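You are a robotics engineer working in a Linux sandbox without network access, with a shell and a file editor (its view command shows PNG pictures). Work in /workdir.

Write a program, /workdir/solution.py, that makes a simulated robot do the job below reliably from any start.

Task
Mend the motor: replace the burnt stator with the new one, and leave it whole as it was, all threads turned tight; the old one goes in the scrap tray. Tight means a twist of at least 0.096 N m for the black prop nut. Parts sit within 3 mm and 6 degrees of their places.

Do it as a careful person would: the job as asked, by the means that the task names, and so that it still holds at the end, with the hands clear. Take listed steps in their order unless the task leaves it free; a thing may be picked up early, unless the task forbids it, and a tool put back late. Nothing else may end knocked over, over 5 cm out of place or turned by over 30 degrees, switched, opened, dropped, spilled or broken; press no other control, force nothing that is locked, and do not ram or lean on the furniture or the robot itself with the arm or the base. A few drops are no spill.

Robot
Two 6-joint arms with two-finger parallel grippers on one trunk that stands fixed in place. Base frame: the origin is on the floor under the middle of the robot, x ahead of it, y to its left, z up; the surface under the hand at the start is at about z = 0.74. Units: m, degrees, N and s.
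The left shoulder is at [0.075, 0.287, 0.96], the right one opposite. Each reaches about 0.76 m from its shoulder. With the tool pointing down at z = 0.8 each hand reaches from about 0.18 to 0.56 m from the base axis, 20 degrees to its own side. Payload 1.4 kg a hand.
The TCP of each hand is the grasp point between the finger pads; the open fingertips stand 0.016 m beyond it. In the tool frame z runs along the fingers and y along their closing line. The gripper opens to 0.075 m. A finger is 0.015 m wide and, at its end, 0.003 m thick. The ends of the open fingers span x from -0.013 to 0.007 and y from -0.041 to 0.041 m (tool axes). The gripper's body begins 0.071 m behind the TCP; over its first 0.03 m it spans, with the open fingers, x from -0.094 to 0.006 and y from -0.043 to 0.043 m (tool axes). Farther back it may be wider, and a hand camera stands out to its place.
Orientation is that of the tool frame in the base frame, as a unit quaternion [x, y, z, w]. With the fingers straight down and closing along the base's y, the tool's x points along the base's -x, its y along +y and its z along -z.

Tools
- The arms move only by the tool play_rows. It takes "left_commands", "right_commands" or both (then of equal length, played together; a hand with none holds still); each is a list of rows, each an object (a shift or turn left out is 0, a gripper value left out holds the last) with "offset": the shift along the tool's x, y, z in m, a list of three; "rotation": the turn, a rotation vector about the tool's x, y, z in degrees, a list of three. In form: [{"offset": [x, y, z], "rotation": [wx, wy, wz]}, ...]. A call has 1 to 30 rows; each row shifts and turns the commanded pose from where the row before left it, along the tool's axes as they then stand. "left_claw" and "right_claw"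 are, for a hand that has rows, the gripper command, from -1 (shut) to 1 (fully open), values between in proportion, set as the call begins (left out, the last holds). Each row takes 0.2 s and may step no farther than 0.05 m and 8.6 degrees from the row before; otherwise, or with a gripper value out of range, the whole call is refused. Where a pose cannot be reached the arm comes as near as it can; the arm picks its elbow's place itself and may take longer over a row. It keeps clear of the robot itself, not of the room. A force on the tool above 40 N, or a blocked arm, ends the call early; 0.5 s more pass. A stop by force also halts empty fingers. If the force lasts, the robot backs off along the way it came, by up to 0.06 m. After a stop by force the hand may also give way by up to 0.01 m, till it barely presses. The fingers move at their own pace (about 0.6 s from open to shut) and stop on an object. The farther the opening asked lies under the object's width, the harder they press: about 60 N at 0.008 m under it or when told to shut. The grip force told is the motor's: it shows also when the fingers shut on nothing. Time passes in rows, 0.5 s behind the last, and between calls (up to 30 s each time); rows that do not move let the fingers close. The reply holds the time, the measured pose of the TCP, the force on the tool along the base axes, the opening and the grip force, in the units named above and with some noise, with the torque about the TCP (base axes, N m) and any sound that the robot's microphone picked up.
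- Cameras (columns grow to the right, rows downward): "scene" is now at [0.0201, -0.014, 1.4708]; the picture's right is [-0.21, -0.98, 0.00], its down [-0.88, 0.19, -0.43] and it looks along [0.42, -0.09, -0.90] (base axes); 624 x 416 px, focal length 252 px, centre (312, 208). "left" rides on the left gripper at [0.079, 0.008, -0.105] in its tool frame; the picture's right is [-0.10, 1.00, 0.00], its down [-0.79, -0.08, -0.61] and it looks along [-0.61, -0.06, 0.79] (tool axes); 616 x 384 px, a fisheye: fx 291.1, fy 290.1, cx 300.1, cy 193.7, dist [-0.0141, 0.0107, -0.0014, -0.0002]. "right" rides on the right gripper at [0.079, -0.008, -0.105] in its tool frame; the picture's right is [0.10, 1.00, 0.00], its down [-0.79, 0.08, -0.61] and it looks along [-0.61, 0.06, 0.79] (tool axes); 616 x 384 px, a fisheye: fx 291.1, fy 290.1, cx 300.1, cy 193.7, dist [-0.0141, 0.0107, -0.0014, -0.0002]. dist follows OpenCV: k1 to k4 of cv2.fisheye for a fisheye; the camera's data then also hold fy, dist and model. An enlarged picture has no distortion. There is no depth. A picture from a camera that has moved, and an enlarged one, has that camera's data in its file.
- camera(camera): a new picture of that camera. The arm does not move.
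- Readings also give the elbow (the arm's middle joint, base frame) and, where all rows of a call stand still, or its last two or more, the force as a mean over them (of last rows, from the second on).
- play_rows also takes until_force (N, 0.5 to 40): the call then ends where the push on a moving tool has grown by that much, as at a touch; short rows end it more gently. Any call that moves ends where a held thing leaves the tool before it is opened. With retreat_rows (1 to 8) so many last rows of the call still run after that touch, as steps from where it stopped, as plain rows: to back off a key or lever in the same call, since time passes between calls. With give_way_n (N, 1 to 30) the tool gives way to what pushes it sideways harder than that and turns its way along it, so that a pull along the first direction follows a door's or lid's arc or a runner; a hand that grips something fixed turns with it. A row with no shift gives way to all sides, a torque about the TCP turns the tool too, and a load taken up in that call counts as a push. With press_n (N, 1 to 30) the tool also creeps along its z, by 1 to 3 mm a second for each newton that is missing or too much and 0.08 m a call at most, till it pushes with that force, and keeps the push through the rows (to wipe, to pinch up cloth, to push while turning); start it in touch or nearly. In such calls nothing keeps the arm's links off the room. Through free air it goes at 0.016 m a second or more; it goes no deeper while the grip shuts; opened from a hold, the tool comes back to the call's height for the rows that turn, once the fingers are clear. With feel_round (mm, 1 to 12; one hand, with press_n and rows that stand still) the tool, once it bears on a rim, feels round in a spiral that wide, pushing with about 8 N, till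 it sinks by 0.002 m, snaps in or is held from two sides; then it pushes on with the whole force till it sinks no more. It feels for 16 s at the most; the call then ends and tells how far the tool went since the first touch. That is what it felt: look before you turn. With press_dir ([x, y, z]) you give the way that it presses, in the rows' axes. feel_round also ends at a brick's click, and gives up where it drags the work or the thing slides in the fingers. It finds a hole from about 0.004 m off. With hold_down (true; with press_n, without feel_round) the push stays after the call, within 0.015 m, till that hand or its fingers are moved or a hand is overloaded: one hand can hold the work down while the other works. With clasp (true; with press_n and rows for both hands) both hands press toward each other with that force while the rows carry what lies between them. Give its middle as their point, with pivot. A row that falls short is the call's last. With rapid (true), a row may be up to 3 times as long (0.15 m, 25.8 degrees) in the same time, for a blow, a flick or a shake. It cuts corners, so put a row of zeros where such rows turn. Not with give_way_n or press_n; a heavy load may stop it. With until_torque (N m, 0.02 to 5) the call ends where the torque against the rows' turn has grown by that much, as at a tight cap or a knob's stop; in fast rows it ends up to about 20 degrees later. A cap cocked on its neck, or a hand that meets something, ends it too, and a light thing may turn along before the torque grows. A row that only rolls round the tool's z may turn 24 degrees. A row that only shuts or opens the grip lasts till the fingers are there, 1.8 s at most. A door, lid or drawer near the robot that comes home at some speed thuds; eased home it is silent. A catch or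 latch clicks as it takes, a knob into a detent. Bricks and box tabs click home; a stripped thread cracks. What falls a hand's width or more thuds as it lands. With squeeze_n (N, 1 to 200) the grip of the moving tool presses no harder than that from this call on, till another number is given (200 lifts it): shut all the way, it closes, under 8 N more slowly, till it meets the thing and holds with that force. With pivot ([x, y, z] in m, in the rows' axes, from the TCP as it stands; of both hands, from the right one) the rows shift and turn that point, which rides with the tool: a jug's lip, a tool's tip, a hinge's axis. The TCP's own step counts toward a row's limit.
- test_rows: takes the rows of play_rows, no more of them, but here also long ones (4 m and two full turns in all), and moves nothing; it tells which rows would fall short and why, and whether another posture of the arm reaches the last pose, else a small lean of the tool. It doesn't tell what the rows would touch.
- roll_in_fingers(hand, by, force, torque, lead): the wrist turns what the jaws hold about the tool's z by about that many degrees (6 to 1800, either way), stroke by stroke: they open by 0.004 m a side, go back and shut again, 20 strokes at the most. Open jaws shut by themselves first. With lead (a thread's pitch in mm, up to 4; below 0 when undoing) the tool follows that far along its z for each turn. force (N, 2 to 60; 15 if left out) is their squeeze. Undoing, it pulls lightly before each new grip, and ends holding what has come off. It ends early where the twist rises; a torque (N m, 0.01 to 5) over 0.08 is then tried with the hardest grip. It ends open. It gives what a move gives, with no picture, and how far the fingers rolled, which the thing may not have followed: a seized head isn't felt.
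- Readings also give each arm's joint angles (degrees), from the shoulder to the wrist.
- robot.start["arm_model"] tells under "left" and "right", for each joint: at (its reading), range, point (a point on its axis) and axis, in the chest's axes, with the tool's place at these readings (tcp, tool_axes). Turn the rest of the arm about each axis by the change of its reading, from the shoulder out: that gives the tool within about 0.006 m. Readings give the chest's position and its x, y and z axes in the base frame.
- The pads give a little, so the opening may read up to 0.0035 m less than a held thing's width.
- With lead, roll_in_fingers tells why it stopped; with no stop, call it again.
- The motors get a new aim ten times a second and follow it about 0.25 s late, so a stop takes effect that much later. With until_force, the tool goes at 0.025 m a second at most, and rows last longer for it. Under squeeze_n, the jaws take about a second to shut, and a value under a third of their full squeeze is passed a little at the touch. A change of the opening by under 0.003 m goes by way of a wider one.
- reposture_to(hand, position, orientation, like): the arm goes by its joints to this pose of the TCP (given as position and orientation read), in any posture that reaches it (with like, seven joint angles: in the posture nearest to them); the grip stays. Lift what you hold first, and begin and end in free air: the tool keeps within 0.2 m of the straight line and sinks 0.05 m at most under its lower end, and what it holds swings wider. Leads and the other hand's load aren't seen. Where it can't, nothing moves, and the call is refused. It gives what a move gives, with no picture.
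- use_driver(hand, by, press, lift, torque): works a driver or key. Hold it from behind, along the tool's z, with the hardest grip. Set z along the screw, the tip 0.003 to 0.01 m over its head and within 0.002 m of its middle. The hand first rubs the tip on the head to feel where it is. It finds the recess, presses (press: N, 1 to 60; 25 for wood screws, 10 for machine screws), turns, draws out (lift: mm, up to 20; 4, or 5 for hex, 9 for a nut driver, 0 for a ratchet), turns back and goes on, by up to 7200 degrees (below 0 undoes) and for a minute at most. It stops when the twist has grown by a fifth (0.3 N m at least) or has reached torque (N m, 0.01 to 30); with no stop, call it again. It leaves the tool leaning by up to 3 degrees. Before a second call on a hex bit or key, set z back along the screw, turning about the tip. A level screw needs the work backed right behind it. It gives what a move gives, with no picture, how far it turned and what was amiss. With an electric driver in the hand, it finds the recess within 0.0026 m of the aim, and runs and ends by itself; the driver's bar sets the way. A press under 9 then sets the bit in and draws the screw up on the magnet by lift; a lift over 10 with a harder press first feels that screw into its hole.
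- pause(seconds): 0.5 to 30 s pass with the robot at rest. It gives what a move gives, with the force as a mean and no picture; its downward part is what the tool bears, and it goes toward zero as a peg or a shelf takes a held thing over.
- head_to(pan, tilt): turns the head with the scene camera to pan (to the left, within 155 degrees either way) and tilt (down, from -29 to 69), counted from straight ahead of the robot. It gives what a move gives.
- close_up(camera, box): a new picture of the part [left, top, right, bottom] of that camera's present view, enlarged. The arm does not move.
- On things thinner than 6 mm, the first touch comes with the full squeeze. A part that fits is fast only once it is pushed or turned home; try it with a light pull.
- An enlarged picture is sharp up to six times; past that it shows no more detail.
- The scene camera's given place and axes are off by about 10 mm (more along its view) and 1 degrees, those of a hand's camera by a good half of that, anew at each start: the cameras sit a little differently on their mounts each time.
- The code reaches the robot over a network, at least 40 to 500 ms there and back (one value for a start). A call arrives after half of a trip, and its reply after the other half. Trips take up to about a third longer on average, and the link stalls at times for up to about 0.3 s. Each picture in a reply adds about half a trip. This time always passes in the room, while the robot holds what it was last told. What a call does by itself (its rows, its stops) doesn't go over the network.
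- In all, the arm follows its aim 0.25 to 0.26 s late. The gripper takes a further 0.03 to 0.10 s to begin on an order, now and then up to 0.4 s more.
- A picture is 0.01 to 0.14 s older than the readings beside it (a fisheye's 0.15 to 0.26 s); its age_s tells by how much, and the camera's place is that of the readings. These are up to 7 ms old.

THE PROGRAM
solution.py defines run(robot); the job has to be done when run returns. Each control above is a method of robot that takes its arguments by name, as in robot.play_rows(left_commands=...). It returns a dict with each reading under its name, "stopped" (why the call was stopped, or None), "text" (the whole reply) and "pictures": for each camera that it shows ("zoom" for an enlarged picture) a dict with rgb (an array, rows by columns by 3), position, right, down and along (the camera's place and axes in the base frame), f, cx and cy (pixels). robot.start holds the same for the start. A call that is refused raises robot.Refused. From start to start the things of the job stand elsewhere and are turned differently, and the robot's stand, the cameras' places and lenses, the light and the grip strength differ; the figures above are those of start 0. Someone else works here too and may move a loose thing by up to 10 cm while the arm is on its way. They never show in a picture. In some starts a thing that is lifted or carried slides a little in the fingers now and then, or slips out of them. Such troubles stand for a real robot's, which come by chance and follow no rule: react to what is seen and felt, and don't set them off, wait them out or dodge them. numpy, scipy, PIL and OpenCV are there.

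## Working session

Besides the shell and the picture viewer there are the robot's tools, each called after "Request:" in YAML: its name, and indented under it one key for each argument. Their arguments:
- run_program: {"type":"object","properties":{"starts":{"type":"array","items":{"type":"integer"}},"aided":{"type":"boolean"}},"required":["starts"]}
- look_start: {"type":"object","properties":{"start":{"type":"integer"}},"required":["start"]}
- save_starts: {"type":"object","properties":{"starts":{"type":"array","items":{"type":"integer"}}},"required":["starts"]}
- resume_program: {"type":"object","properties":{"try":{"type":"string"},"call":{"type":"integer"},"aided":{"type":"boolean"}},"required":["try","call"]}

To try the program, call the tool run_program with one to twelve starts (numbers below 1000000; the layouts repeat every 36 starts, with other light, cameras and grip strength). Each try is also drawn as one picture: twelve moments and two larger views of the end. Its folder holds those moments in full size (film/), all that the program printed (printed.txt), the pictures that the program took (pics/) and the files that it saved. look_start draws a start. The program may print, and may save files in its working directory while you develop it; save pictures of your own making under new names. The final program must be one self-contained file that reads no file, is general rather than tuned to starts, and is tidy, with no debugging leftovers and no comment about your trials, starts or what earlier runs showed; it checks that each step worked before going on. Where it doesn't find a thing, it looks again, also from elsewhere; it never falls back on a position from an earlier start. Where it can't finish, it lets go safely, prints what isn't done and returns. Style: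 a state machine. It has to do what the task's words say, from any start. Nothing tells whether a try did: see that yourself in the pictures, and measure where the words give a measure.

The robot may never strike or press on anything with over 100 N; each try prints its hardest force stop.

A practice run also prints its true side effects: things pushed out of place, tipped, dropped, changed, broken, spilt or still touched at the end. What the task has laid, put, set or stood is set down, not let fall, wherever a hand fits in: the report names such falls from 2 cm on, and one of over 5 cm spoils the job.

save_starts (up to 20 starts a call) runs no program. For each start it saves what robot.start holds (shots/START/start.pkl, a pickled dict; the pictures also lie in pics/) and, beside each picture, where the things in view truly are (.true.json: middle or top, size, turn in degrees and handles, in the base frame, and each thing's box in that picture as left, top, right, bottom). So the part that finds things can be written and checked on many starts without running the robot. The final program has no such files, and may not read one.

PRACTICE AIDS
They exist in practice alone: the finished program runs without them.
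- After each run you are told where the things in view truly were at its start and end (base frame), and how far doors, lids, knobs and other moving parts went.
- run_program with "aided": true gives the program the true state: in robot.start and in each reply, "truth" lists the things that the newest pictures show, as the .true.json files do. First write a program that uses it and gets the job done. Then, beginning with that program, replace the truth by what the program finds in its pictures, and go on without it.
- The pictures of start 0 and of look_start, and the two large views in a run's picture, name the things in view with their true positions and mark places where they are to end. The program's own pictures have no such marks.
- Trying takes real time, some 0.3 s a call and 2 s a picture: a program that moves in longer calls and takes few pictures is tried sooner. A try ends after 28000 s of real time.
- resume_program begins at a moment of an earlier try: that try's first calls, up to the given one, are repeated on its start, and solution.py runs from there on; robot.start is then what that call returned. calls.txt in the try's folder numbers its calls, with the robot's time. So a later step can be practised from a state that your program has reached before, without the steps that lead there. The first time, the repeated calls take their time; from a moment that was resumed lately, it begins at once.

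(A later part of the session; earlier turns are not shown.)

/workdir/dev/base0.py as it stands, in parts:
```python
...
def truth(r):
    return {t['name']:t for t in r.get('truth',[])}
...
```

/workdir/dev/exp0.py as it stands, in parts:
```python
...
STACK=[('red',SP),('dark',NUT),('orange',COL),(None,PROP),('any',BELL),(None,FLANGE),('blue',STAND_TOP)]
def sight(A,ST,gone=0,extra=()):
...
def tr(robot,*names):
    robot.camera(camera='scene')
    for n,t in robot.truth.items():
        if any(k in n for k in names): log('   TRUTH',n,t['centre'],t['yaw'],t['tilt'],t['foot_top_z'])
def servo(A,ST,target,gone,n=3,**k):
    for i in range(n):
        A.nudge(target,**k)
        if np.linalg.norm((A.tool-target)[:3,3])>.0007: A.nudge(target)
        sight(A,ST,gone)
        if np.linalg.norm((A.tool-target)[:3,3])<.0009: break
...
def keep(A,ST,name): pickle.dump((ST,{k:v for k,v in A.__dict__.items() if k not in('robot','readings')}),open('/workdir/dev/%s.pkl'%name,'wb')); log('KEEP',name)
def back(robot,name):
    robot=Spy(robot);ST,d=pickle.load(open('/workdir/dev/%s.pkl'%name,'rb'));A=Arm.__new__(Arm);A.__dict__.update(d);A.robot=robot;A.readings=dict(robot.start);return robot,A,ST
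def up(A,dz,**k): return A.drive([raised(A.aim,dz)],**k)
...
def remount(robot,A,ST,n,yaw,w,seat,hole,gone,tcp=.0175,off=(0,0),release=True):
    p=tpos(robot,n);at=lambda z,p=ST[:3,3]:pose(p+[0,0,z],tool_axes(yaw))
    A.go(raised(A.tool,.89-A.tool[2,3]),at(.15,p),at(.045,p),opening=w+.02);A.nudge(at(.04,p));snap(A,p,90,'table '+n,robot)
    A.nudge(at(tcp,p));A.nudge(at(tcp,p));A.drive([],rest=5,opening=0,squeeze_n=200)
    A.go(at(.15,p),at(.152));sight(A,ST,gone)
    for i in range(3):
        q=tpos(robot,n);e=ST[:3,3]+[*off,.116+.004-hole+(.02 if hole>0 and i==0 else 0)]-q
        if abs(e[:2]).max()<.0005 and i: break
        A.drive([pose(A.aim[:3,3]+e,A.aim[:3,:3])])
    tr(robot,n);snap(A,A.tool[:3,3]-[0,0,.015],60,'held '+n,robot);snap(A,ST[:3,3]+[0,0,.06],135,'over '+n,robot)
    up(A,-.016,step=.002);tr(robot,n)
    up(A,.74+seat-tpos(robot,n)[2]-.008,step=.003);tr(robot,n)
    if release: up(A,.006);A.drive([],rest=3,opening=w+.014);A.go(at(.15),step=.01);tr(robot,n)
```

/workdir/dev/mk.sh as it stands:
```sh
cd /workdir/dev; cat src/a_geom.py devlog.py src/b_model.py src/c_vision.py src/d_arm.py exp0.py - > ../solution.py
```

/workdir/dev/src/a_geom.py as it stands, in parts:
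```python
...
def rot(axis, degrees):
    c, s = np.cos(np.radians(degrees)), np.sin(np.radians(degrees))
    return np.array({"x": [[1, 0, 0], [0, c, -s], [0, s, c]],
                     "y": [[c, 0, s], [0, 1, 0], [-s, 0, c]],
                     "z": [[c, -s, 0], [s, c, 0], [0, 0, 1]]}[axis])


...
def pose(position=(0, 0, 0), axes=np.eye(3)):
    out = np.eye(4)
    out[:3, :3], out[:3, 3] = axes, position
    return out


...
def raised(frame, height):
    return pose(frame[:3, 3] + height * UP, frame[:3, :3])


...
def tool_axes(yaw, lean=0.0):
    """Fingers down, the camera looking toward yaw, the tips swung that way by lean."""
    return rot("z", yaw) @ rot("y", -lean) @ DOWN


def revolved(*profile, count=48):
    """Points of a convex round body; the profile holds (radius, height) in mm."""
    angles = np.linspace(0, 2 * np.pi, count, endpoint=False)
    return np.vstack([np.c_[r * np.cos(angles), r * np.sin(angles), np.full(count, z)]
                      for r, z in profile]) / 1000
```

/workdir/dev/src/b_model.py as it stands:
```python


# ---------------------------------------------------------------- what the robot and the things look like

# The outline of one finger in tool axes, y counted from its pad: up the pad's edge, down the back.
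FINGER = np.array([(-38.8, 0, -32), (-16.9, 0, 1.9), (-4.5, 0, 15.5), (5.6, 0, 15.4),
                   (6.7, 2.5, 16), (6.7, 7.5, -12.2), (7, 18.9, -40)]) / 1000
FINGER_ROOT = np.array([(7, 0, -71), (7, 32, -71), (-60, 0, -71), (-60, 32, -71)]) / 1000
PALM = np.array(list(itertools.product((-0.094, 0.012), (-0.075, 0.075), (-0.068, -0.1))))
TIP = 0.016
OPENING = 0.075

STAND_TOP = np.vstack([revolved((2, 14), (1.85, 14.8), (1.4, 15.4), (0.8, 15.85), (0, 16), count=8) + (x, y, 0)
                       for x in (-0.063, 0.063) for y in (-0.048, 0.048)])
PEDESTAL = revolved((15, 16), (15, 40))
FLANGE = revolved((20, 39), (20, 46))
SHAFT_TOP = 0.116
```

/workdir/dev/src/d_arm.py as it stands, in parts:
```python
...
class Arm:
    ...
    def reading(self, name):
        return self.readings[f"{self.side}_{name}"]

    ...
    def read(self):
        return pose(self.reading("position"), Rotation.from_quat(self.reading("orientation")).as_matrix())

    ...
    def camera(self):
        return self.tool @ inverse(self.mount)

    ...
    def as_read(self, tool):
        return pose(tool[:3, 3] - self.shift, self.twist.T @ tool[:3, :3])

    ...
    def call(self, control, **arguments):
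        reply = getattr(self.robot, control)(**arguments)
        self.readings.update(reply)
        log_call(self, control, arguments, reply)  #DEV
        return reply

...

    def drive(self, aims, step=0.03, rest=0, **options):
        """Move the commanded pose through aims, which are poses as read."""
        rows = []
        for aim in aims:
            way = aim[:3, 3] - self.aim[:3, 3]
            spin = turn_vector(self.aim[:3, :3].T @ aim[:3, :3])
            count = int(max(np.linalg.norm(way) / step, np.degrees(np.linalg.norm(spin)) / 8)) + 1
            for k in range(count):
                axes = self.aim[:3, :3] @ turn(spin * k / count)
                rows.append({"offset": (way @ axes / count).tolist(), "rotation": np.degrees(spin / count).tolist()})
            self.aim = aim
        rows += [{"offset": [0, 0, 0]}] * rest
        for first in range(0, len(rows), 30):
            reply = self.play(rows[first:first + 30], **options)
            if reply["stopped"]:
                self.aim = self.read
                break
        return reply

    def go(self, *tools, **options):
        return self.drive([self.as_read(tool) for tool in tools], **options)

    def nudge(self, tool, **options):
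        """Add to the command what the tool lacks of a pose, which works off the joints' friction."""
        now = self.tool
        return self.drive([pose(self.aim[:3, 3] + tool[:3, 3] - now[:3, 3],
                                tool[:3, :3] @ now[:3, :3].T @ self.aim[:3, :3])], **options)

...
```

```bash
cd /workdir; python3 - <<'E'
s=open('dev/src/d_arm.py').read()
s=s.replace("step=0.03, rest=0,","step=0.03, rest=3,")
open('dev/src/d_arm.py','w').write(s)
s=open('dev/exp0.py').read()
s=s.replace("if any(k in n for k in names)","if any(k in n for k in names) and (n!='burnt stator' or 'burnt' in names)").replace("-.008,step=.003","-.004,step=.003").replace("up(A,.006)","up(A,.003)")
open('dev/exp0.py','w').write(s)
E
sh dev/mk.sh <<'E'
def run(robot):
    robot,A,ST=back(robot,'k5');A.aim=A.read
    at=lambda z,yaw=20:pose(ST[:3,3]+[0,0,z],tool_axes(yaw))
    def absolute(T):
        T=A.as_read(T);A.aim=T;A.call('reposture_to',hand='right',position=T[:3,3].tolist(),orientation=Rotation.from_matrix(T[:3,:3]).as_quat().tolist())
    absolute(at(.15,85));A.drive([],rest=1);absolute(at(.152,85))
    A.go(at(.15,0),rest=0)
    for i in range(3): A.drive([],rest=1)
    A.go(at(.15,60),rest=2);A.drive([],rest=1)
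    A.go(at(.15,0),rest=4);A.drive([],rest=1)
    A.go(at(.15,20));sight(A,ST,3)
    remount(robot,A,ST,'orange collar',20,.019,.086,0,3)
    remount(robot,A,ST,'black prop nut',20,.024,.101,0,2,.0195,release=False)
    keep(A,ST,'k7');A.drive([],rest=1)
E
```

```text
(no output)
```

Request:
resume_program:
  try: "012_start13"
  call: 298
  aided: true

```text
start 13: the program ran to its end; ended at 717 s after 74 calls; force stops 0; side effects: mr nut is still touched; mr burnt was dropped, not set down; picture: runs/014_start13/film.png
truly, at the start (base frame, m): motor test stand middle [0.399, -0.198, 0.798], turned -95.0 degrees; stator middle [0.345, 0.002, 0.748], turned -134.0 degrees; motor bell middle [0.399, -0.198, 0.805], turned -95.0 degrees; long propeller middle [0.399, -0.198, 0.821], turned -5.0 degrees; orange collar middle [0.399, -0.198, 0.83], turned -95.0 degrees; black prop nut middle [0.399, -0.198, 0.841], turned -95.0 degrees; red spinner middle [0.399, -0.198, 0.858], turned -95.0 degrees; burnt stator middle [0.399, -0.198, 0.794], turned -95.0 degrees; scrap top [0.479, -0.022, 0.744], turned 94.0 degrees; red motor arm middle [0.34, -0.47, 0.76], turned -45.0 degrees; silver motor arm middle [0.296, -0.514, 0.76], turned -45.0 degrees; silver motor arm middle [0.252, -0.557, 0.76], turned -45.0 degrees; blue flight controller middle [0.439, -0.577, 0.744], turned -135.0 degrees; red motor arm middle [0.208, -0.601, 0.76], turned -45.0 degrees; scrap tray middle [0.479, -0.022, 0.752], turned 94.0 degrees; motor leaflet middle [0.702, -0.248, 0.873], turned -130.0 degrees
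truly, at the end (base frame, m): motor test stand middle [0.399, -0.198, 0.798], turned -95.0 degrees; stator middle [0.399, -0.198, 0.794], turned -133.0 degrees; motor bell middle [0.399, -0.198, 0.805], turned -93.0 degrees; long propeller middle [0.399, -0.198, 0.821], turned -6.0 degrees; orange collar middle [0.399, -0.198, 0.83], turned -99.0 degrees; black prop nut middle [0.399, -0.198, 0.847], turned 27.0 degrees; red spinner middle [0.297, -0.101, 0.75], turned -95.0 degrees; burnt stator middle [0.643, -0.055, 0.748], turned -109.0 degrees; scrap top [0.479, -0.022, 0.744], turned 94.0 degrees; scrap tray middle [0.479, -0.022, 0.752], turned 94.0 degrees; motor leaflet middle [0.702, -0.248, 0.873], turned -130.0 degrees; red motor arm middle [0.34, -0.47, 0.76], turned -45.0 degrees; silver motor arm middle [0.296, -0.514, 0.76], turned -45.0 degrees; silver motor arm middle [0.252, -0.557, 0.76], turned -45.0 degrees
.7 -0.2  5. ] [-0.   0.1 -0.3] F [0.3, -0.5, 10.9] Tz 0.01 w 17.5 53.1 
[41]    TRUTH orange collar [0.399, -0.198, 0.83] -98.0 0 [0.826, 0.835]
 .42 play r 4  t 688.0 p [ 398.9 -197.6  841.9] lag [-1.5  0.2  2.7] [-0.   0.1 -0.3] F [-0.1, 0.5, 6.6] Tz -0.01 w 17.5 53.2 
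 .43 play r 3 {'right_claw': -0.12} t 689.5 p [ 398.8 -198.3  840.8] lag [-1.6 -0.5  1.6] [ 0.1  0.2 -0.2] F [0.8, -0.5, 0.4] Tz -0.03 w 33.5 0.2 
 .44 play r 9  t 691.9 p [ 399.1 -198.1  887.9] lag [ 0.1 -0.1 -2.1] [0.1 0.1 0.1] F [0.4, 0.6, -1.3] Tz -0.02 w 33.5 0.0 
[45]    TRUTH orange collar [0.399, -0.198, 0.83] -99.0 0 [0.826, 0.835]
 .48 play r 13 {'right_claw': 0.173} t 695.5 p [ 268.2 -164.7  785.9] lag [ 0.2 -0.7  0.9] [0.2 0.4 0.4] F [0.3, 0.2, 1.8] Tz 0.01 w 44.5 0.0 
 .49 play r 4  t 696.9 p [ 268.3 -163.9  780.1] lag [ 0.5 -0.6  1.1] [0.3 0.2 0.5] F [-0.3, 0.1, 0.3] Tz -0.03 w 44.5 0.1 
 .51 play r 4  t 698.5 p [ 266.9 -163.9  759.9] lag [-0.5 -0.4  1.5] [0.2 0.4 0.6] F [-0.8, 0.0, 0.8] Tz 0.03 w 44.5 0.2 
 .52 play r 4  t 699.9 p [ 267.2 -163.8  759.8] lag [-1.3 -0.2  1.9] [0.  0.7 0.5] F [-1.1, 0.5, 0.6] Tz 0.01 w 44.5 0.1 
 .53 play r 5 {'squeeze_n': 200, 'right_claw': -1.0} t 701.7 p [ 267.3 -163.8  758.8] lag [-1.2 -0.2  0.9] [0.  0.7 0.5] F [-0.4, -0.8, 1.8] Tz 0.03 w 22.9 53.2 
 .54 play r 13  t 704.9 p [ 401.3 -198.4  890.8] lag [ 2.3 -0.4 -1.2] [ 0.1 -0.5 -0.7] F [-2.1, -0.7, 0.1] Tz 0.0 w 22.9 52.9 
[55] sight [0.73 1.   0.95] moved [-0.4 -0.2  0.1] rel [  1.9  -0.6 150.9] z [ 0.5 -0.1]
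 .58 play r 4  t 706.8 p [ 395.8 -198.9  880.7] lag [-0.8 -1.7  0.6] [ 0.  -0.1 -0.5] F [0.6, 0.3, 1.4] Tz -0.03 w 22.9 53.1 
 .61 play r 4  t 708.5 p [ 397.9 -197.1  877.7] lag [-1.7 -1.9 -0.4] [-0.2  0.3 -0.4] F [-1.0, -0.9, -0.8] Tz -0.01 w 22.9 52.9 
 .64 play r 4  t 710.2 p [ 398.5 -196.2  878.5] lag [-1.1 -2.  -0.6] [-0.   0.1 -0.2] F [-2.5, -1.0, 0.0] Tz 0.0 w 22.9 53.2 
[65]    TRUTH black prop nut [0.399, -0.198, 0.866] 26.0 3 [0.859, 0.873]
 .68 play r 12  t 713.6 p [ 398.3 -196.   865. ] lag [-1.3 -1.8  1.9] [-0.1  0.  -0.2] F [0.2, -0.3, 1.2] Tz -0.01 w 22.9 52.8 
[69]    TRUTH black prop nut [0.399, -0.198, 0.853] 27.0 3 [0.846, 0.859]
 .72 play r 7  t 716.1 p [ 398.1 -196.4  859. ] lag [-1.5 -2.2  4.9] [-0.1  0.1 -0.2] F [1.8, -0.5, 9.5] Tz -0.01 w 22.9 52.6 
[73]    TRUTH black prop nut [0.399, -0.198, 0.847] 27.0 0 [0.841, 0.853]
[73] KEEP k7
 .74 play r 1  t 717.0 p [ 398.1 -196.4  859. ] lag [-1.5 -2.2  4.9] [-0.1  0.1 -0.2] F [1.6, -0.5, 9.2] Tz 0.02 w 22.9 53.0
```

```bash
cd /workdir; head -36 runs/014_start13/printed.txt | sed "s/{'position.*]}//" | cut -c1-170; tail -1 runs/014_start13/calls.txt
```

```text
 .1 repo r 0  t 645.5 p [ 404.1 -198.1  890. ] lag [ 5.1 -0.1 -0. ] [-0.3 -1.4  0.6] F [-1.7, -1.0, -0.8] Tz 0.03 w 35.6 0.0 
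 .2 play r 1  t 646.3 p [ 401.  -199.1  890.4] lag [ 2.  -1.1  0.4] [-0.3 -0.6  0.6] F [-1.1, -0.7, -0.3] Tz -0.01 w 35.6 0.0 
 .3 repo r 0  t 647.1 p [ 400.4 -199.   890.8] lag [ 1.4 -1.  -1.2] [-0.4 -0.4  0.6] F [-0.6, -0.1, -1.1] Tz 0.04 w 35.6 0.0 
 .4 play r 11  t 649.9 p [ 399.1 -200.2  888.7] lag [ 0.1 -2.2 -1.3] [-0.3  0.1  1.9] F [2.5, 1.0, -0.6] Tz 0.01 w 35.6 0.0 
 .5 play r 1  t 650.7 p [ 399.  -199.4  888.7] lag [ 0.  -1.4 -1.3] [-0.4  0.1  0.7] F [-0.7, 0.2, -1.0] Tz 0.05 w 35.6 0.1 
 .6 play r 1  t 651.5 p [ 399.  -199.4  888.8] lag [ 0.  -1.4 -1.2] [-0.4 -0.   0.7] F [-1.5, 0.2, -0.6] Tz -0.01 w 35.6 0.0 
 .7 play r 1  t 652.3 p [ 399.1 -199.3  888.8] lag [ 0.1 -1.3 -1.2] [-0.4 -0.   0.7] F [-0.2, -0.4, 0.8] Tz 0.04 w 35.6 0.1 
 .8 play r 10  t 654.9 p [ 397.1 -199.2  889.5] lag [-1.9 -1.2 -0.5] [-0.5  0.5 -0.7] F [2.1, 0.7, 0.0] Tz -0.03 w 35.6 0.0 
 .9 play r 1  t 655.7 p [ 397.1 -199.2  889.5] lag [-1.9 -1.2 -0.5] [-0.5  0.5 -0.7] F [2.5, 1.1, -0.2] Tz -0.02 w 35.6 0.1 
 .10 play r 12  t 658.7 p [ 400.5 -198.6  889.8] lag [ 1.5 -0.6 -0.2] [-0.1 -0.2  0.6] F [-0.5, -0.6, -0.3] Tz 0.01 w 35.6 0.0 
 .11 play r 1  t 659.6 p [ 400.5 -198.6  889.8] lag [ 1.5 -0.6 -0.2] [-0.1 -0.2  0.6] F [-1.0, 0.3, 0.0] Tz 0.02 w 35.6 0.0 
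 .12 play r 6  t 661.4 p [ 399.6 -198.7  889.7] lag [ 0.6 -0.7 -0.3] [-0.1 -0.3 -0.6] F [-0.2, -0.5, 0.2] Tz 0.01 w 35.6 0.1 
[13] sight [1.   0.99] moved [ 2.8  1.6 -1.1] rel [  3.4   0.9 148.6] z [-0.2  0.1]
 .16 play r 13 {'right_claw': 0.04} t 665.2 p [ 256.5 -220.4  786.4] lag [-2.5 -0.4  1.4] [0.1 0.3 0.2] F [0.1, -0.5, 1.1] Tz 0.03 w 38.7 0.1 
 .17 play r 4  t 666.6 p [ 258.5 -219.6  779.7] lag [-3.  -0.1  1.1] [0.1 0.4 0.4] F [-0.8, -0.9, 0.6] Tz 0.03 w 38.7 0.1 
 .19 play r 4  t 668.2 p [ 260.4 -219.9  757.9] lag [-1.6 -0.   1.5] [0.1 0.4 0.4] F [-0.2, 0.1, 0.5] Tz 0.01 w 38.7 0.1 
 .20 play r 4  t 669.6 p [ 259.5 -219.6  756.6] lag [-1.1  0.3  0.5] [0.1 0.3 0.5] F [0.1, 0.2, 0.6] Tz 0.01 w 38.7 0.0 
 .21 play r 5 {'squeeze_n': 200, 'right_claw': -1.0} t 671.4 p [ 259.2 -220.   756.1] lag [-1.4 -0.1  0. ] [0.3 0.2 0.5] F [0.9, -0.4, -0.2] Tz 0.05 w 17.5 52.6 
 .22 play r 13  t 674.6 p [ 399.7 -196.6  892.8] lag [0.7 1.4 0.8] [ 0.1 -0.4 -0.5] F [-1.7, -1.4, -0.1] Tz -0.02 w 17.5 52.9 
[23] sight [1.   0.96] moved [-0.6  2.3  0.3] rel [  0.1   3.6 153. ] z [0.6 0.2]
 .26 play r 4  t 676.5 p [ 397.9 -199.2  879.1] lag [-0.5  0.6  2.9] [-0.1 -0.1 -0.5] F [0.1, 0.3, 0.6] Tz -0.02 w 17.5 53.4 
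 .29 play r 4  t 678.2 p [ 398.8 -198.4  875.6] lag [-0.6  0.4  2.4] [-0.1  0.1 -0.3] F [-0.7, 0.2, 0.9] Tz -0.04 w 17.5 53.1 
 .32 play r 4  t 679.9 p [ 398.7 -198.   875.9] lag [-1.7 -0.2  1.7] [-0.1  0.1 -0.3] F [-1.0, -1.3, -0.4] Tz 0.0 w 17.5 52.7 
[33]    TRUTH orange collar [0.399, -0.199, 0.864] -98.0 1 [0.859, 0.868]
 .36 play r 12  t 683.3 p [ 399.6 -197.9  860.2] lag [-0.8 -0.1  2. ] [-0.   0.1 -0.3] F [-0.1, 0.2, 0.3] Tz -0.02 w 17.5 53.0 
[37]    TRUTH orange collar [0.399, -0.198, 0.848] -98.0 1 [0.844, 0.853]
 .40 play r 11  t 686.5 p [ 398.7 -198.   841.2] lag [-1.7 -0.2  5. ] [-0.   0.1 -0.3] F [0.3, -0.5, 10.9] Tz 0.01 w 17.5 53.1 
[41]    TRUTH orange collar [0.399, -0.198, 0.83] -98.0 0 [0.826, 0.835]
 .42 play r 4  t 688.0 p [ 398.9 -197.6  841.9] lag [-1.5  0.2  2.7] [-0.   0.1 -0.3] F [-0.1, 0.5, 6.6] Tz -0.01 w 17.5 53.2 
 .43 play r 3 {'right_claw': -0.12} t 689.5 p [ 398.8 -198.3  840.8] lag [-1.6 -0.5  1.6] [ 0.1  0.2 -0.2] F [0.8, -0.5, 0.4] Tz -0.03 w 33.5 0.2 
 .44 play r 9  t 691.9 p [ 399.1 -198.1  887.9] lag [ 0.1 -0.1 -2.1] [0.1 0.1 0.1] F [0.4, 0.6, -1.3] Tz -0.02 w 33.5 0.0 
[45]    TRUTH orange collar [0.399, -0.198, 0.83] -99.0 0 [0.826, 0.835]
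 .48 play r 13 {'right_claw': 0.173} t 695.5 p [ 268.2 -164.7  785.9] lag [ 0.2 -0.7  0.9] [0.2 0.4 0.4] F [0.3, 0.2, 1.8] Tz 0.01 w 44.5 0.0 
 .49 play r 4  t 696.9 p [ 268.3 -163.9  780.1] lag [ 0.5 -0.6  1.1] [0.3 0.2 0.5] F [-0.3, 0.1, 0.3] Tz -0.03 w 44.5 0.1 
 .51 play r 4  t 698.5 p [ 266.9 -163.9  759.9] lag [-0.5 -0.4  1.5] [0.2 0.4 0.6] F [-0.8, 0.0, 0.8] Tz 0.03 w 44.5 0.2 
 .52 play r 4  t 699.9 p [ 267.2 -163.8  759.8] lag [-1.3 -0.2  1.9] [0.  0.7 0.5] F [-1.1, 0.5, 0.6] Tz 0.01 w 44.5 0.1 
372 717.0 s play_rows
```

```bash
cd /workdir; sh dev/mk.sh <<'E'
def run(robot):
    robot,A,ST=back(robot,'k7')
    STACK[1]=(None,revolved((12,98),(12,115)))
    at=lambda z,yaw=20:pose(ST[:3,3]+[0,0,z],tool_axes(yaw))
    for i in range(5):
        r=A.call('roll_in_fingers',hand='right',by=720,lead=1.0,force=15,torque=.13);A.aim=A.read
        tr(robot,'nut','prope')
        robot.camera(camera='scene');z=robot.truth['black prop nut']['centre'][2]-.74+.012
        A.nudge(at(z));sight(A,ST,1);A.nudge(at(z))
        if r['stopped']: break
    keep(A,ST,'k8');A.drive([],rest=1)
    A.drive([],rest=5,opening=0,squeeze_n=200)
    for i in range(24):
        r=A.drive([A.aim@pose(axes=rot('z',1.5 if i<14 else 4))],rest=1);robot.camera(camera='scene');print([robot.truth[n]['yaw'] for n in('black prop nut','long propeller','motor test stand')])
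        if 'heard' in r['text']: break
E
```

```text
(no output)
```

Request:
resume_program:
  try: "014_start13"
  call: 372
  aided: true

```text
start 13: the program ran to its end; ended at 998 s after 74 calls; force stops 0; side effects: mr nut is still touched; mr burnt was dropped, not set down; picture: runs/015_start13/film.png
truly, at the start (base frame, m): motor test stand middle [0.399, -0.198, 0.798], turned -95.0 degrees; stator middle [0.345, 0.002, 0.748], turned -134.0 degrees; motor bell middle [0.399, -0.198, 0.805], turned -95.0 degrees; long propeller middle [0.399, -0.198, 0.821], turned -5.0 degrees; orange collar middle [0.399, -0.198, 0.83], turned -95.0 degrees; black prop nut middle [0.399, -0.198, 0.841], turned -95.0 degrees; red spinner middle [0.399, -0.198, 0.858], turned -95.0 degrees; burnt stator middle [0.399, -0.198, 0.794], turned -95.0 degrees; scrap top [0.479, -0.022, 0.744], turned 94.0 degrees; red motor arm middle [0.34, -0.47, 0.76], turned -45.0 degrees; silver motor arm middle [0.296, -0.514, 0.76], turned -45.0 degrees; silver motor arm middle [0.252, -0.557, 0.76], turned -45.0 degrees; blue flight controller middle [0.439, -0.577, 0.744], turned -135.0 degrees; red motor arm middle [0.208, -0.601, 0.76], turned -45.0 degrees; scrap tray middle [0.479, -0.022, 0.752], turned 94.0 degrees; motor leaflet middle [0.702, -0.248, 0.873], turned -130.0 degrees
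truly, at the end (base frame, m): motor test stand middle [0.399, -0.198, 0.798], turned -95.0 degrees; stator middle [0.399, -0.198, 0.794], turned -133.0 degrees; motor bell middle [0.399, -0.198, 0.805], turned -93.0 degrees; long propeller middle [0.399, -0.198, 0.821], turned -6.0 degrees; orange collar middle [0.399, -0.198, 0.83], turned -99.0 degrees; black prop nut middle [0.399, -0.198, 0.841], turned 26.0 degrees; red spinner middle [0.297, -0.101, 0.75], turned -95.0 degrees; burnt stator middle [0.643, -0.055, 0.748], turned -109.0 degrees; scrap top [0.479, -0.022, 0.744], turned 94.0 degrees; scrap tray middle [0.479, -0.022, 0.752], turned 94.0 degrees; motor leaflet middle [0.702, -0.248, 0.873], turned -130.0 degrees; red motor arm middle [0.34, -0.47, 0.76], turned -45.0 degrees; silver motor arm middle [0.296, -0.514, 0.76], turned -45.0 degrees; blue flight controller middle [0.439, -0.577, 0.744], turned -135.0 degrees; silver motor arm middle [0.252, -0.557, 0.76], turned -45.0 degrees
 22.5 53.1 
[26.0, -6.0, -95.0]
 .41 play r 2  t 979.1 p [ 401.7 -197.9  854.5] lag [ 2.3 -0.   1.5] [ 0.3 -0.7  4.3] F [2.0, 1.4, 2.8] Tz 0.57 w 22.5 53.1 
[26.0, -6.0, -95.0]
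 .43 play r 2  t 980.4 p [ 401.9 -198.4  854.6] lag [ 2.5 -0.5  1.6] [ 0.5 -0.5  4.5] F [0.2, 2.4, 1.4] Tz 0.64 w 22.5 52.8 
[26.0, -6.0, -95.0]
 .45 play r 2  t 981.6 p [ 401.8 -198.3  854.6] lag [ 2.4 -0.4  1.6] [ 0.7 -0.6  3.9] F [1.1, 2.4, 5.2] Tz 0.58 w 22.7 52.5 
[26.0, -6.0, -95.0]
 .47 play r 2  t 982.7 p [ 401.5 -198.4  854.8] lag [ 2.1 -0.5  1.8] [ 0.7 -0.6  3.8] F [2.4, 2.1, 3.2] Tz 0.58 w 22.7 53.1 
[26.0, -6.0, -95.0]
 .49 play r 2  t 983.9 p [ 401.5 -198.3  854.5] lag [ 2.1 -0.4  1.5] [ 0.7 -0.7  4.4] F [0.2, 1.2, 1.3] Tz 0.58 w 22.7 52.9 
[26.0, -6.0, -95.0]
 .51 play r 2  t 985.0 p [ 401.4 -198.4  854.5] lag [ 2.  -0.5  1.5] [ 0.7 -0.7  4.5] F [0.1, 1.3, 2.8] Tz 0.61 w 22.7 52.9 
[26.0, -6.0, -95.0]
 .53 play r 2  t 986.1 p [ 400.9 -198.3  854.6] lag [ 1.5 -0.4  1.6] [ 0.6 -0.6  4.7] F [0.2, 1.0, 3.6] Tz 0.65 w 22.7 53.1 
[26.0, -6.0, -95.0]
 .55 play r 2  t 987.3 p [ 400.3 -198.4  854.4] lag [ 0.9 -0.5  1.4] [ 0.8 -0.4  5. ] F [1.2, 1.5, 4.0] Tz 0.67 w 22.9 52.9 
[26.0, -6.0, -95.0]
 .57 play r 2  t 988.4 p [ 399.7 -198.7  854.4] lag [ 0.3 -0.8  1.4] [ 0.8 -0.2  5. ] F [0.7, 1.4, 2.9] Tz 0.62 w 22.7 53.4 
[26.0, -6.0, -95.0]
 .59 play r 2  t 989.6 p [ 400.2 -198.7  854.3] lag [ 0.8 -0.8  1.3] [ 0.5 -0.2  3.9] F [-2.7, -0.1, -0.1] Tz 0.52 w 22.7 52.7 
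[26.0, -6.0, -95.0]
 .61 play r 2  t 990.7 p [ 400.6 -198.6  854.5] lag [ 1.2 -0.7  1.5] [ 0.5 -0.3  4.1] F [1.0, 1.7, 4.7] Tz 0.58 w 22.7 53.6 
[26.0, -6.0, -95.0]
 .63 play r 2  t 991.9 p [ 399.9 -198.6  854.5] lag [ 0.5 -0.7  1.5] [ 0.6 -0.5  4.7] F [2.8, 0.9, 7.2] Tz 0.68 w 22.5 52.9 
[26.0, -6.0, -95.0]
 .65 play r 2  t 993.0 p [ 399.8 -198.6  854.7] lag [ 0.4 -0.7  1.7] [ 0.6 -0.5  4.6] F [1.8, 1.2, 4.9] Tz 0.58 w 22.5 53.0 
[26.0, -6.0, -95.0]
 .67 play r 2  t 994.2 p [ 400.1 -198.8  854.7] lag [ 0.7 -0.9  1.7] [ 0.6 -0.8  4.4] F [1.4, 0.7, 4.3] Tz 0.62 w 22.7 53.2 
[26.0, -6.0, -95.0]
 .69 play r 2  t 995.4 p [ 400.3 -198.8  854.7] lag [ 0.9 -0.9  1.7] [ 0.4 -0.6  4.8] F [2.3, 1.1, 5.0] Tz 0.62 w 22.9 52.8 
[26.0, -6.0, -95.0]
 .71 play r 2  t 996.5 p [ 400.6 -199.1  854.6] lag [ 1.2 -1.2  1.6] [ 0.4 -0.4  5.1] F [1.5, 0.7, 5.9] Tz 0.71 w 22.7 52.8 
[26.0, -6.0, -95.0]
 .73 play r 2  t 997.7 p [ 400.  -198.6  854.5] lag [ 0.6 -0.7  1.5] [ 0.4 -0.7  4.2] F [1.0, 1.3, 4.0] Tz 0.49 w 22.9 52.7 
[26.0, -6.0, -95.0]
```

```bash
cd /workdir; grep -E "roll|TRUTH|KEEP" runs/015_start13/printed.txt | cut -c1-330; grep -A60 KEEP runs/015_start13/printed.txt | sed 's/.*lag//' | paste - - | head -12
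```

```text
 .1 roll r 0 {'by': 720, 'lead': 1.0, 'force': 15, 'torque': 0.13} t 777.3 p [ 405.1 -194.7  863.9] lag [ 5.5 -0.5  9.8] [ 1.2  0.5 12.4] F [-1.3, -0.1, 0.1] Tz 0.07 w 36.9 0.0 fingers rolled: 720.0 | strokes: 6
[2]    TRUTH long propeller [0.399, -0.198, 0.821] -6.0 0 [0.816, 0.826]
[2]    TRUTH black prop nut [0.399, -0.198, 0.846] 79.0 0 [0.84, 0.852]
 .7 roll r 0 {'by': 720, 'lead': 1.0, 'force': 15, 'torque': 0.13} t 842.7 p [ 402.4 -194.1  861.1] lag [2.  5.8 0.7] [ 0.7  0.2 13.6] F [-3.1, -1.2, -1.0] Tz 0.04 w 36.4 0.2 fingers rolled: 720.0 | strokes: 6
[8]    TRUTH long propeller [0.399, -0.198, 0.821] -6.0 0 [0.816, 0.826]
[8]    TRUTH black prop nut [0.399, -0.198, 0.844] 114.0 0 [0.838, 0.85]
 .13 roll r 0 {'by': 720, 'lead': 1.0, 'force': 15, 'torque': 0.13} t 922.1 p [ 401.9 -195.3  859.3] lag [2.4 3.3 3.2] [ 0.4  0.8 -2.2] F [-2.1, -0.3, 0.4] Tz 0.01 w 36.9 0.1 fingers rolled: 720.0 | strokes: 8
[14]    TRUTH long propeller [0.399, -0.198, 0.821] -6.0 0 [0.816, 0.826]
[14]    TRUTH black prop nut [0.399, -0.198, 0.842] 153.0 0 [0.836, 0.848]
 .19 roll r 0 {'by': 720, 'lead': 1.0, 'force': 15, 'torque': 0.13} t 963.3 p [ 400.7 -200.8  854.2] lag [ 1.9 -0.9 -1.2] [ 1.6  0.8 35.6] F [1.5, 0.8, 0.7] Tz -0.01 w 36.7 0.0 fingers rolled: 137.0 | strokes: 5 | stopped: the twist at the wrist rose to the torque asked for
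[20]    TRUTH long propeller [0.399, -0.198, 0.821] -6.0 0 [0.816, 0.826]
[20]    TRUTH black prop nut [0.399, -0.198, 0.841] 34.0 0 [0.835, 0.847]
[24] KEEP k8
[24] KEEP k8	 [ 2.6 -0.1  1.2] [ 0.4 -0.6  0.9] F [-2.1, 0.0, 0.6] Tz 0.0 w 36.7 0.0 
 [2.2 1.2 1.1] [ 0.5 -0.6  0.9] F [1.3, 0.7, 3.0] Tz 0.02 w 22.5 53.0 	 [2.5 0.4 1.1] [ 0.5 -0.6  1.9] F [1.0, 1.0, 2.5] Tz 0.22 w 22.5 53.7 
[33.0, -6.0, -95.0]	 [2.5 0.2 1.1] [ 0.5 -0.7  2.1] F [0.9, 1.9, 2.3] Tz 0.18 w 22.5 53.0 
[32.0, -6.0, -95.0]	 [2.4 0.4 1.2] [ 0.4 -0.8  2.2] F [3.3, 1.2, 5.0] Tz 0.23 w 22.5 52.5 
[31.0, -6.0, -95.0]	 [2.3 0.5 1.2] [ 0.5 -0.7  2.3] F [0.8, 0.0, 2.4] Tz 0.18 w 22.5 53.0 
[29.0, -6.0, -95.0]	 [2.3 0.4 1.3] [ 0.3 -0.8  2.6] F [2.8, 1.3, 5.1] Tz 0.22 w 22.5 52.9 
[28.0, -6.0, -95.0]	 [2.1 0.3 1.2] [ 0.2 -0.7  2.2] F [-1.9, 0.0, 1.1] Tz 0.15 w 22.5 52.6 
[26.0, -6.0, -95.0]	 [2.3 0.1 1.2] [ 0.2 -0.7  3.1] F [-0.9, -0.6, 2.0] Tz 0.34 w 22.5 53.1 
[26.0, -6.0, -95.0]	 [ 2.3 -0.   1.5] [ 0.3 -0.7  4.3] F [2.0, 1.4, 2.8] Tz 0.57 w 22.5 53.1 
[26.0, -6.0, -95.0]	 [ 2.5 -0.5  1.6] [ 0.5 -0.5  4.5] F [0.2, 2.4, 1.4] Tz 0.64 w 22.5 52.8 
[26.0, -6.0, -95.0]	 [ 2.4 -0.4  1.6] [ 0.7 -0.6  3.9] F [1.1, 2.4, 5.2] Tz 0.58 w 22.7 52.5 
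[26.0, -6.0, -95.0]	 [ 2.1 -0.5  1.8] [ 0.7 -0.6  3.8] F [2.4, 2.1, 3.2] Tz 0.58 w 22.7 53.1 
```

```bash
cd /workdir; sed -n 395,399p runs/015_start13/calls.txt; sh dev/mk.sh <<'E'
def run(robot):
    robot,A,ST=back(robot,'k8')
    STACK[1]=(None,revolved((12,98),(12,115)))
    at=lambda z,yaw=20:pose(ST[:3,3]+[0,0,z],tool_axes(yaw,16))@pose((0,0,-.01))
    ends=[]
    for yaw in (55,-25):
        A.go(at(.104,yaw));servo(A,ST,at(.104,yaw),1,2);ends.append(A.as_read(at(.104,yaw)))
    hi,lo=ends
    for i in range(32):
        z=min(i*80/360,6)*.001
        A.drive([raised(lo,z)],rest=2);A.drive([],rest=5,opening=0,squeeze_n=30);A.drive([raised(hi,z+.002)],rest=2)
        if i>24:
            z0=A.read[2,3];up(A,.006);tr(robot,'nut')
            if A.read[2,3]-z0>.003: break
            up(A,-.006)
        A.drive([],rest=2,opening=.036)
    up(A,.025,step=.003);tr(robot,'nut');up(A,-.034,step=.003);tr(robot,'nut');print('DOWN')
    for i in range(32):
        z=max(6-i*80/360,0)*.001
        if i: A.drive([raised(hi,z)],rest=2);A.drive([],rest=5,opening=0,squeeze_n=30)
        A.drive([raised(lo,z-.003)],rest=2);T=A.reading('wrist_torque')[2]
        A.drive([],rest=2,opening=.036)
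        if i%8==0 or i>24: tr(robot,'nut')
        if T>.2: break
    A.go(at(.14))
    remount(robot,A,ST,'red spinner',20,.018,.108,0,1,.0175,release=False)
    for i in range(4): up(A,-.002);tr(robot,'spinner')
    keep(A,ST,'k9');A.drive([],rest=1)
    for i in range(8): up(A,.002);tr(robot,'spinner')
E
```

```text
395 966.0 s close_up
396 967.5 s play_rows
397 968.3 s play_rows
398 970.1 s play_rows
399 971.1 s play_rows
```

Request:
resume_program:
  try: "015_start13"
  call: 397
  aided: true

```text
start 13: the program ran to its end; ended at 1635 s after 328 calls; force stops 0; side effects: mr spinner is still touched; mr burnt was dropped, not set down; picture: runs/016_start13/film.png
truly, at the start (base frame, m): motor test stand middle [0.399, -0.198, 0.798], turned -95.0 degrees; stator middle [0.345, 0.002, 0.748], turned -134.0 degrees; motor bell middle [0.399, -0.198, 0.805], turned -95.0 degrees; long propeller middle [0.399, -0.198, 0.821], turned -5.0 degrees; orange collar middle [0.399, -0.198, 0.83], turned -95.0 degrees; black prop nut middle [0.399, -0.198, 0.841], turned -95.0 degrees; red spinner middle [0.399, -0.198, 0.858], turned -95.0 degrees; burnt stator middle [0.399, -0.198, 0.794], turned -95.0 degrees; scrap top [0.479, -0.022, 0.744], turned 94.0 degrees; red motor arm middle [0.34, -0.47, 0.76], turned -45.0 degrees; silver motor arm middle [0.296, -0.514, 0.76], turned -45.0 degrees; silver motor arm middle [0.252, -0.557, 0.76], turned -45.0 degrees; blue flight controller middle [0.439, -0.577, 0.744], turned -135.0 degrees; red motor arm middle [0.208, -0.601, 0.76], turned -45.0 degrees; scrap tray middle [0.479, -0.022, 0.752], turned 94.0 degrees; motor leaflet middle [0.702, -0.248, 0.873], turned -130.0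 degrees
truly, at the end (base frame, m): motor test stand middle [0.399, -0.198, 0.798], turned -95.0 degrees; stator middle [0.399, -0.198, 0.794], turned -133.0 degrees; motor bell middle [0.399, -0.197, 0.805], turned -93.0 degrees; long propeller middle [0.399, -0.198, 0.821], turned -6.0 degrees; orange collar middle [0.399, -0.198, 0.83], turned -99.0 degrees; black prop nut middle [0.399, -0.198, 0.841], turned 120.0 degrees; red spinner middle [0.399, -0.198, 0.858], turned -92.0 degrees; burnt stator middle [0.643, -0.055, 0.748], turned -109.0 degrees; scrap top [0.479, -0.022, 0.744], turned 94.0 degrees; scrap tray middle [0.479, -0.022, 0.752], turned 94.0 degrees; motor leaflet middle [0.702, -0.248, 0.873], turned -130.0 degrees; red motor arm middle [0.34, -0.47, 0.76], turned -45.0 degrees; silver motor arm middle [0.296, -0.514, 0.76], turned -45.0 degrees; blue flight controller middle [0.439, -0.577, 0.744], turned -135.0 degrees; silver motor arm middle [0.252, -0.557, 0.76], turned -45.0 degrees
 9. ] [-0.2  0.9 -0.1] F [1.9, 0.6, 18.6] Tz -0.03 w 16.7 53.1 
[305]    TRUTH red spinner [0.399, -0.198, 0.858] -94.0 1 [0.848, 0.869]
 .306 play r 4  t 1618.2 p [ 399.2 -198.6  861.4] lag [-5.   0.9 10.2] [-0.1  0.8 -0. ] F [2.0, 0.8, 22.5] Tz -0.02 w 16.7 52.6 
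[307]    TRUTH red spinner [0.399, -0.198, 0.858] -94.0 1 [0.848, 0.869]
 .308 play r 4  t 1619.7 p [ 398.3 -199.1  860.6] lag [-5.9  0.4 11.4] [-0.3  1.1 -0. ] F [2.9, 1.1, 24.3] Tz 0.0 w 16.7 53.2 
[309]    TRUTH red spinner [0.399, -0.198, 0.858] -93.0 1 [0.848, 0.869]
 .310 play r 4  t 1621.2 p [ 397.8 -199.7  859.9] lag [-6.4 -0.2 12.7] [-0.3  1.1 -0. ] F [2.5, -0.2, 26.1] Tz 0.0 w 16.7 52.6 
[311]    TRUTH red spinner [0.399, -0.198, 0.858] -93.0 1 [0.848, 0.869]
[311] KEEP k9
 .312 play r 1  t 1622.2 p [ 397.7 -199.3  859.9] lag [-6.5  0.2 12.7] [-0.3  1.1 -0. ] F [1.2, -0.1, 25.8] Tz -0.03 w 16.7 52.8 
 .313 play r 4  t 1623.8 p [ 397.8 -199.5  860.1] lag [-6.4  0.  10.9] [-0.3  1.1 -0. ] F [1.8, 0.8, 26.2] Tz -0.04 w 16.7 52.9 
[314]    TRUTH red spinner [0.399, -0.198, 0.858] -93.0 1 [0.848, 0.869]
 .315 play r 4  t 1625.4 p [ 399.2 -198.6  861.4] lag [-5.   0.9 10.2] [-0.3  0.8  0.1] F [0.7, 0.1, 24.0] Tz -0.02 w 16.7 53.1 
[316]    TRUTH red spinner [0.399, -0.198, 0.858] -92.0 1 [0.848, 0.869]
 .317 play r 4  t 1626.9 p [ 399.6 -199.1  861.9] lag [-4.6  0.4  8.7] [-0.1  0.8 -0. ] F [1.1, 0.1, 21.0] Tz -0.03 w 16.7 52.8 
[318]    TRUTH red spinner [0.399, -0.198, 0.858] -92.0 1 [0.848, 0.869]
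 .319 play r 4  t 1628.4 p [ 399.5 -198.4  862.3] lag [-4.7  1.1  7.1] [-0.1  0.6  0.1] F [-0.1, -0.3, 14.0] Tz 0.0 w 16.7 53.1 
[320]    TRUTH red spinner [0.399, -0.198, 0.858] -92.0 1 [0.848, 0.869]
 .321 play r 4  t 1630.0 p [ 399.8 -198.9  862.5] lag [-4.4  0.6  5.3] [-0.   0.8  0.1] F [-0.9, -0.5, 11.7] Tz 0.0 w 16.7 53.2 
[322]    TRUTH red spinner [0.399, -0.198, 0.858] -92.0 1 [0.848, 0.869]
 .323 play r 4  t 1631.6 p [ 399.9 -199.4  862.7] lag [-4.3  0.1  3.5] [-0.2  0.9  0.1] F [-0.6, -0.4, 6.2] Tz 0.0 w 16.7 52.6 
[324]    TRUTH red spinner [0.399, -0.198, 0.858] -92.0 1 [0.848, 0.869]
 .325 play r 4  t 1633.2 p [ 400.  -199.5  862.9] lag [-4.2  0.   1.7] [-0.2  0.9  0.1] F [-2.4, -0.8, 4.4] Tz -0.02 w 16.7 52.6 
[326]    TRUTH red spinner [0.399, -0.198, 0.858] -92.0 1 [0.848, 0.869]
 .327 play r 4  t 1634.8 p [ 399.9 -198.9  863.4] lag [-4.3  0.6  0.2] [-0.1  1.   0.1] F [-2.6, -2.1, -0.5] Tz 0.0 w 16.7 52.9 
[328]    TRUTH red spinner [0.399, -0.198, 0.858] -92.0 1 [0.848, 0.869]
```

```bash
cd /workdir; grep -E "TRUTH|DOWN|sight|heard|stop| w 2[0-9]" runs/016_start13/printed.txt | grep -v squeeze | sed 's/play r.* p \[/[/' | cut -c1-150 | awk 'NR<10 || (NR>28 && NR<52) || (NR>68 && NR<88)'
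```

```text
[4] sight [0.81 0.78 1.  ] moved [-0.9 -0.3 -1.8] rel [ -2.9  -1.6 111.9] z [ 8.2 13.2]
[7] sight [0.92 0.85 1.  ] moved [-1.1 -2.3  2.8] rel [ -3.   -3.4 117. ] z [ 9.7 13.4]
[11] sight [0.85 0.95 0.99] moved [ 4.  -0.1 -0.5] rel [ -0.1   0.5 112.9] z [14.5 -5.5]
[14] sight [0.81 0.96 0.99] moved [ 0.4 -0.3  0.1] rel [ -1.7   1.1 114.1] z [14.1 -6.4]
 .17 [ 401.3 -203.1  853.7] lag [-0.6 -2.4 -1.5] [-0.4  0.2 -0.3] F [-1.1, -0.2, -7.1] Tz -0.04 w 23.0 31.0 
 .21 [ 402.8 -201.5  855.3] lag [ 0.9 -0.8 -0.2] [-0.1 -0.2 -0.5] F [-1.6, -0.2, -3.1] Tz -0.04 w 22.9 26.3 
 .25 [ 402.2 -202.   855.5] lag [ 0.3 -1.3 -0.2] [-0.4 -0.3 -0.4] F [-2.2, 0.3, -1.7] Tz -0.05 w 22.9 25.6 
 .29 [ 402.8 -201.   855.5] lag [ 0.9 -0.3 -0.4] [-0.1 -0.1 -0.2] F [-1.6, -0.1, -4.3] Tz -0.04 w 22.9 25.6 
 .33 [ 402.7 -200.6  856.1] lag [ 0.8  0.1 -0. ] [-0.2 -0.3 -0.3] F [-2.9, -0.7, -1.9] Tz -0.02 w 22.9 26.5 
 .113 [ 402.4 -201.7  859.2] lag [ 0.5 -1.  -1.4] [-0.2 -0.4 -0.5] F [-2.1, 0.3, -3.5] Tz -0.06 w 23.0 26.7 
 .117 [ 402.5 -200.5  859.7] lag [ 0.6  0.2 -1.1] [-0.2 -0.2 -0.4] F [-2.3, -0.4, -1.0] Tz -0.05 w 22.9 31.2 
 .118 [ 402.9 -200.7  860.7] lag [ 1.  -0.  -6.1] [-0.1 -0.4 -0. ] F [-0.6, -0.7, -14.5] Tz -0.08 w 22.9 31.2 
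[119]    TRUTH black prop nut [0.399, -0.198, 0.847] -74.0 0 [0.841, 0.853]
 .120 [ 402.4 -200.8  859.6] lag [ 0.5 -0.1 -1.2] [-0.1 -0.2  0. ] F [0.3, -0.3, -1.6] Tz -0.09 w 22.9 31.3 
 .124 [ 402.2 -202.1  859.9] lag [ 0.3 -1.4 -1.1] [-0.2 -0.5 -0.2] F [-1.5, -0.3, -1.9] Tz -0.05 w 22.9 25.5 
 .125 [ 402.4 -201.5  861.4] lag [ 0.5 -0.8 -5.6] [-0.1 -0.4 -0. ] F [-0.1, 0.5, -14.2] Tz -0.07 w 22.9 26.0 
[126]    TRUTH black prop nut [0.399, -0.198, 0.847] 5.0 0 [0.841, 0.853]
 .127 [ 402.1 -201.4  860.4] lag [ 0.2 -0.7 -0.6] [-0.1 -0.3  0.2] F [1.6, -1.1, -2.5] Tz -0.04 w 22.9 25.9 
 .131 [ 402.5 -201.4  860.9] lag [ 0.6 -0.7 -0.3] [-0.5 -0.6 -0.1] F [-1.3, -0.2, -0.2] Tz -0.03 w 23.0 26.2 
 .132 [ 402.7 -201.6  864.5] lag [ 0.8 -0.9 -2.7] [-0.4 -0.3 -0.2] F [-1.3, 0.6, -1.5] Tz -0.02 w 23.0 26.5 
[133]    TRUTH black prop nut [0.399, -0.198, 0.852] 85.0 1 [0.845, 0.858]
 .134 [ 403.1 -201.7  889. ] lag [ 1.2 -1.  -3.2] [-0.4 -0.4 -0. ] F [-0.1, 1.0, -1.3] Tz -0.03 w 23.0 26.2 
[135]    TRUTH black prop nut [0.4, -0.198, 0.876] 85.0 1 [0.87, 0.882]
 .136 [ 399.3 -203.   862.7] lag [-2.6 -2.3  4.5] [-0.7  0.4 -0. ] F [-3.0, -0.6, 11.2] Tz 0.01 w 23.0 26.1 
[137]    TRUTH black prop nut [0.397, -0.201, 0.857] 87.0 44 [0.841, 0.872]
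DOWN
 .138 [ 394.5 -196.2  861.8] lag [-2.   0.7  5.2] [0.3 0.1 1.5] F [-4.0, -0.8, 14.2] Tz 0.02 w 23.0 26.1 
[140]    TRUTH black prop nut [0.396, -0.196, 0.857] 6.0 37 [0.843, 0.872]
 .143 [ 400.4 -194.5  857.7] lag [3.9 2.4 1.3] [ 0.4 -1.4  1.1] F [-0.7, -0.9, 1.4] Tz 0.03 w 23.4 31.3 
 .147 [ 399.6 -197.4  857.5] lag [ 3.1 -0.5  1.4] [-0.2 -1.   1.3] F [-1.4, -1.0, 0.6] Tz 0.02 w 23.0 29.6 
 .151 [ 399.1 -197.8  857.5] lag [ 2.6 -0.9  1.6] [-0.3 -0.8  1.4] F [-0.8, -1.9, 2.7] Tz -0.01 w 23.8 27.0 
 .155 [ 399.1 -197.7  858.1] lag [ 2.6 -0.8  2.4] [-0.1 -0.9  1.3] F [-0.8, -1.2, 3.3] Tz 0.04 w 22.9 32.0 
 .221 [ 399.9 -197.5  858. ] lag [ 3.4 -0.6  5.9] [-0.5 -1.4  1.4] F [-1.5, -1.3, 3.9] Tz 0.0 w 23.0 25.9 
 .225 [ 400.7 -197.7  858.2] lag [ 4.2 -0.8  6.3] [-0.7 -1.5  1.3] F [-1.0, -2.2, 4.5] Tz 0.01 w 22.7 26.3 
 .229 [ 399.3 -197.4  857.3] lag [ 2.8 -0.5  5.6] [-0.4 -1.3  1.5] F [0.5, -1.6, 3.3] Tz 0.03 w 22.9 30.8 
 .233 [ 399.7 -197.4  857.5] lag [ 3.2 -0.5  6. ] [-0.7 -1.1  1.3] F [0.3, -1.2, 5.3] Tz 0.05 w 22.9 26.0 
 .237 [ 400.5 -197.7  858. ] lag [ 4.  -0.8  6.8] [-0.8 -1.   1.3] F [-1.1, -1.9, 2.8] Tz 0.05 w 22.9 26.2 
[239]    TRUTH black prop nut [0.399, -0.198, 0.843] -98.0 0 [0.837, 0.849]
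 .242 [ 400.5 -197.5  857.9] lag [ 4.  -0.6  6.9] [-0.8 -1.2  1.5] F [-1.7, -2.3, 4.9] Tz 0.01 w 23.0 26.6 
[244]    TRUTH black prop nut [0.399, -0.198, 0.843] -177.0 0 [0.837, 0.849]
 .247 [ 400.6 -197.8  857.8] lag [ 4.1 -0.9  7. ] [-0.7 -1.1  1.1] F [-0.4, -1.5, 3.6] Tz 0.01 w 22.9 31.4 
[249]    TRUTH black prop nut [0.399, -0.198, 0.842] 104.0 0 [0.836, 0.848]
 .252 [ 400.6 -197.6  858.1] lag [ 4.1 -0.7  7.5] [-0.8 -1.6  1.7] F [-0.9, -2.6, 5.0] Tz 0.06 w 22.9 26.4 
[254]    TRUTH black prop nut [0.399, -0.198, 0.842] 25.0 0 [0.836, 0.848]
 .257 [ 401.2 -197.9  856.7] lag [ 4.7 -1.   6.1] [-0.9 -1.4  1.4] F [-0.2, -2.2, 1.6] Tz 0.07 w 23.0 25.5 
[259]    TRUTH black prop nut [0.399, -0.198, 0.842] -54.0 0 [0.836, 0.848]
 .262 [ 400.4 -197.6  857.8] lag [ 3.9 -0.7  7.2] [-0.7 -1.5  1.3] F [-1.9, -2.5, 4.9] Tz 0.02 w 22.9 25.7 
[264]    TRUTH black prop nut [0.399, -0.198, 0.842] -133.0 0 [0.836, 0.848]
 .267 [ 400.5 -197.4  858. ] lag [ 4.  -0.5  7.4] [-0.8 -1.2  1.4] F [-1.3, -1.5, 2.4] Tz 0.06 w 22.9 26.0 
[269]    TRUTH black prop nut [0.399, -0.198, 0.841] 148.0 0 [0.835, 0.847]
 .272 [ 413.4 -203.   860.3] lag [16.9 -6.1  9.7] [-2.6 -4.3  0.3] F [0.3, -0.4, -0.6] Tz -0.02 w 0.0 40.5 stopped in row 13 (right hand): the held th
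```

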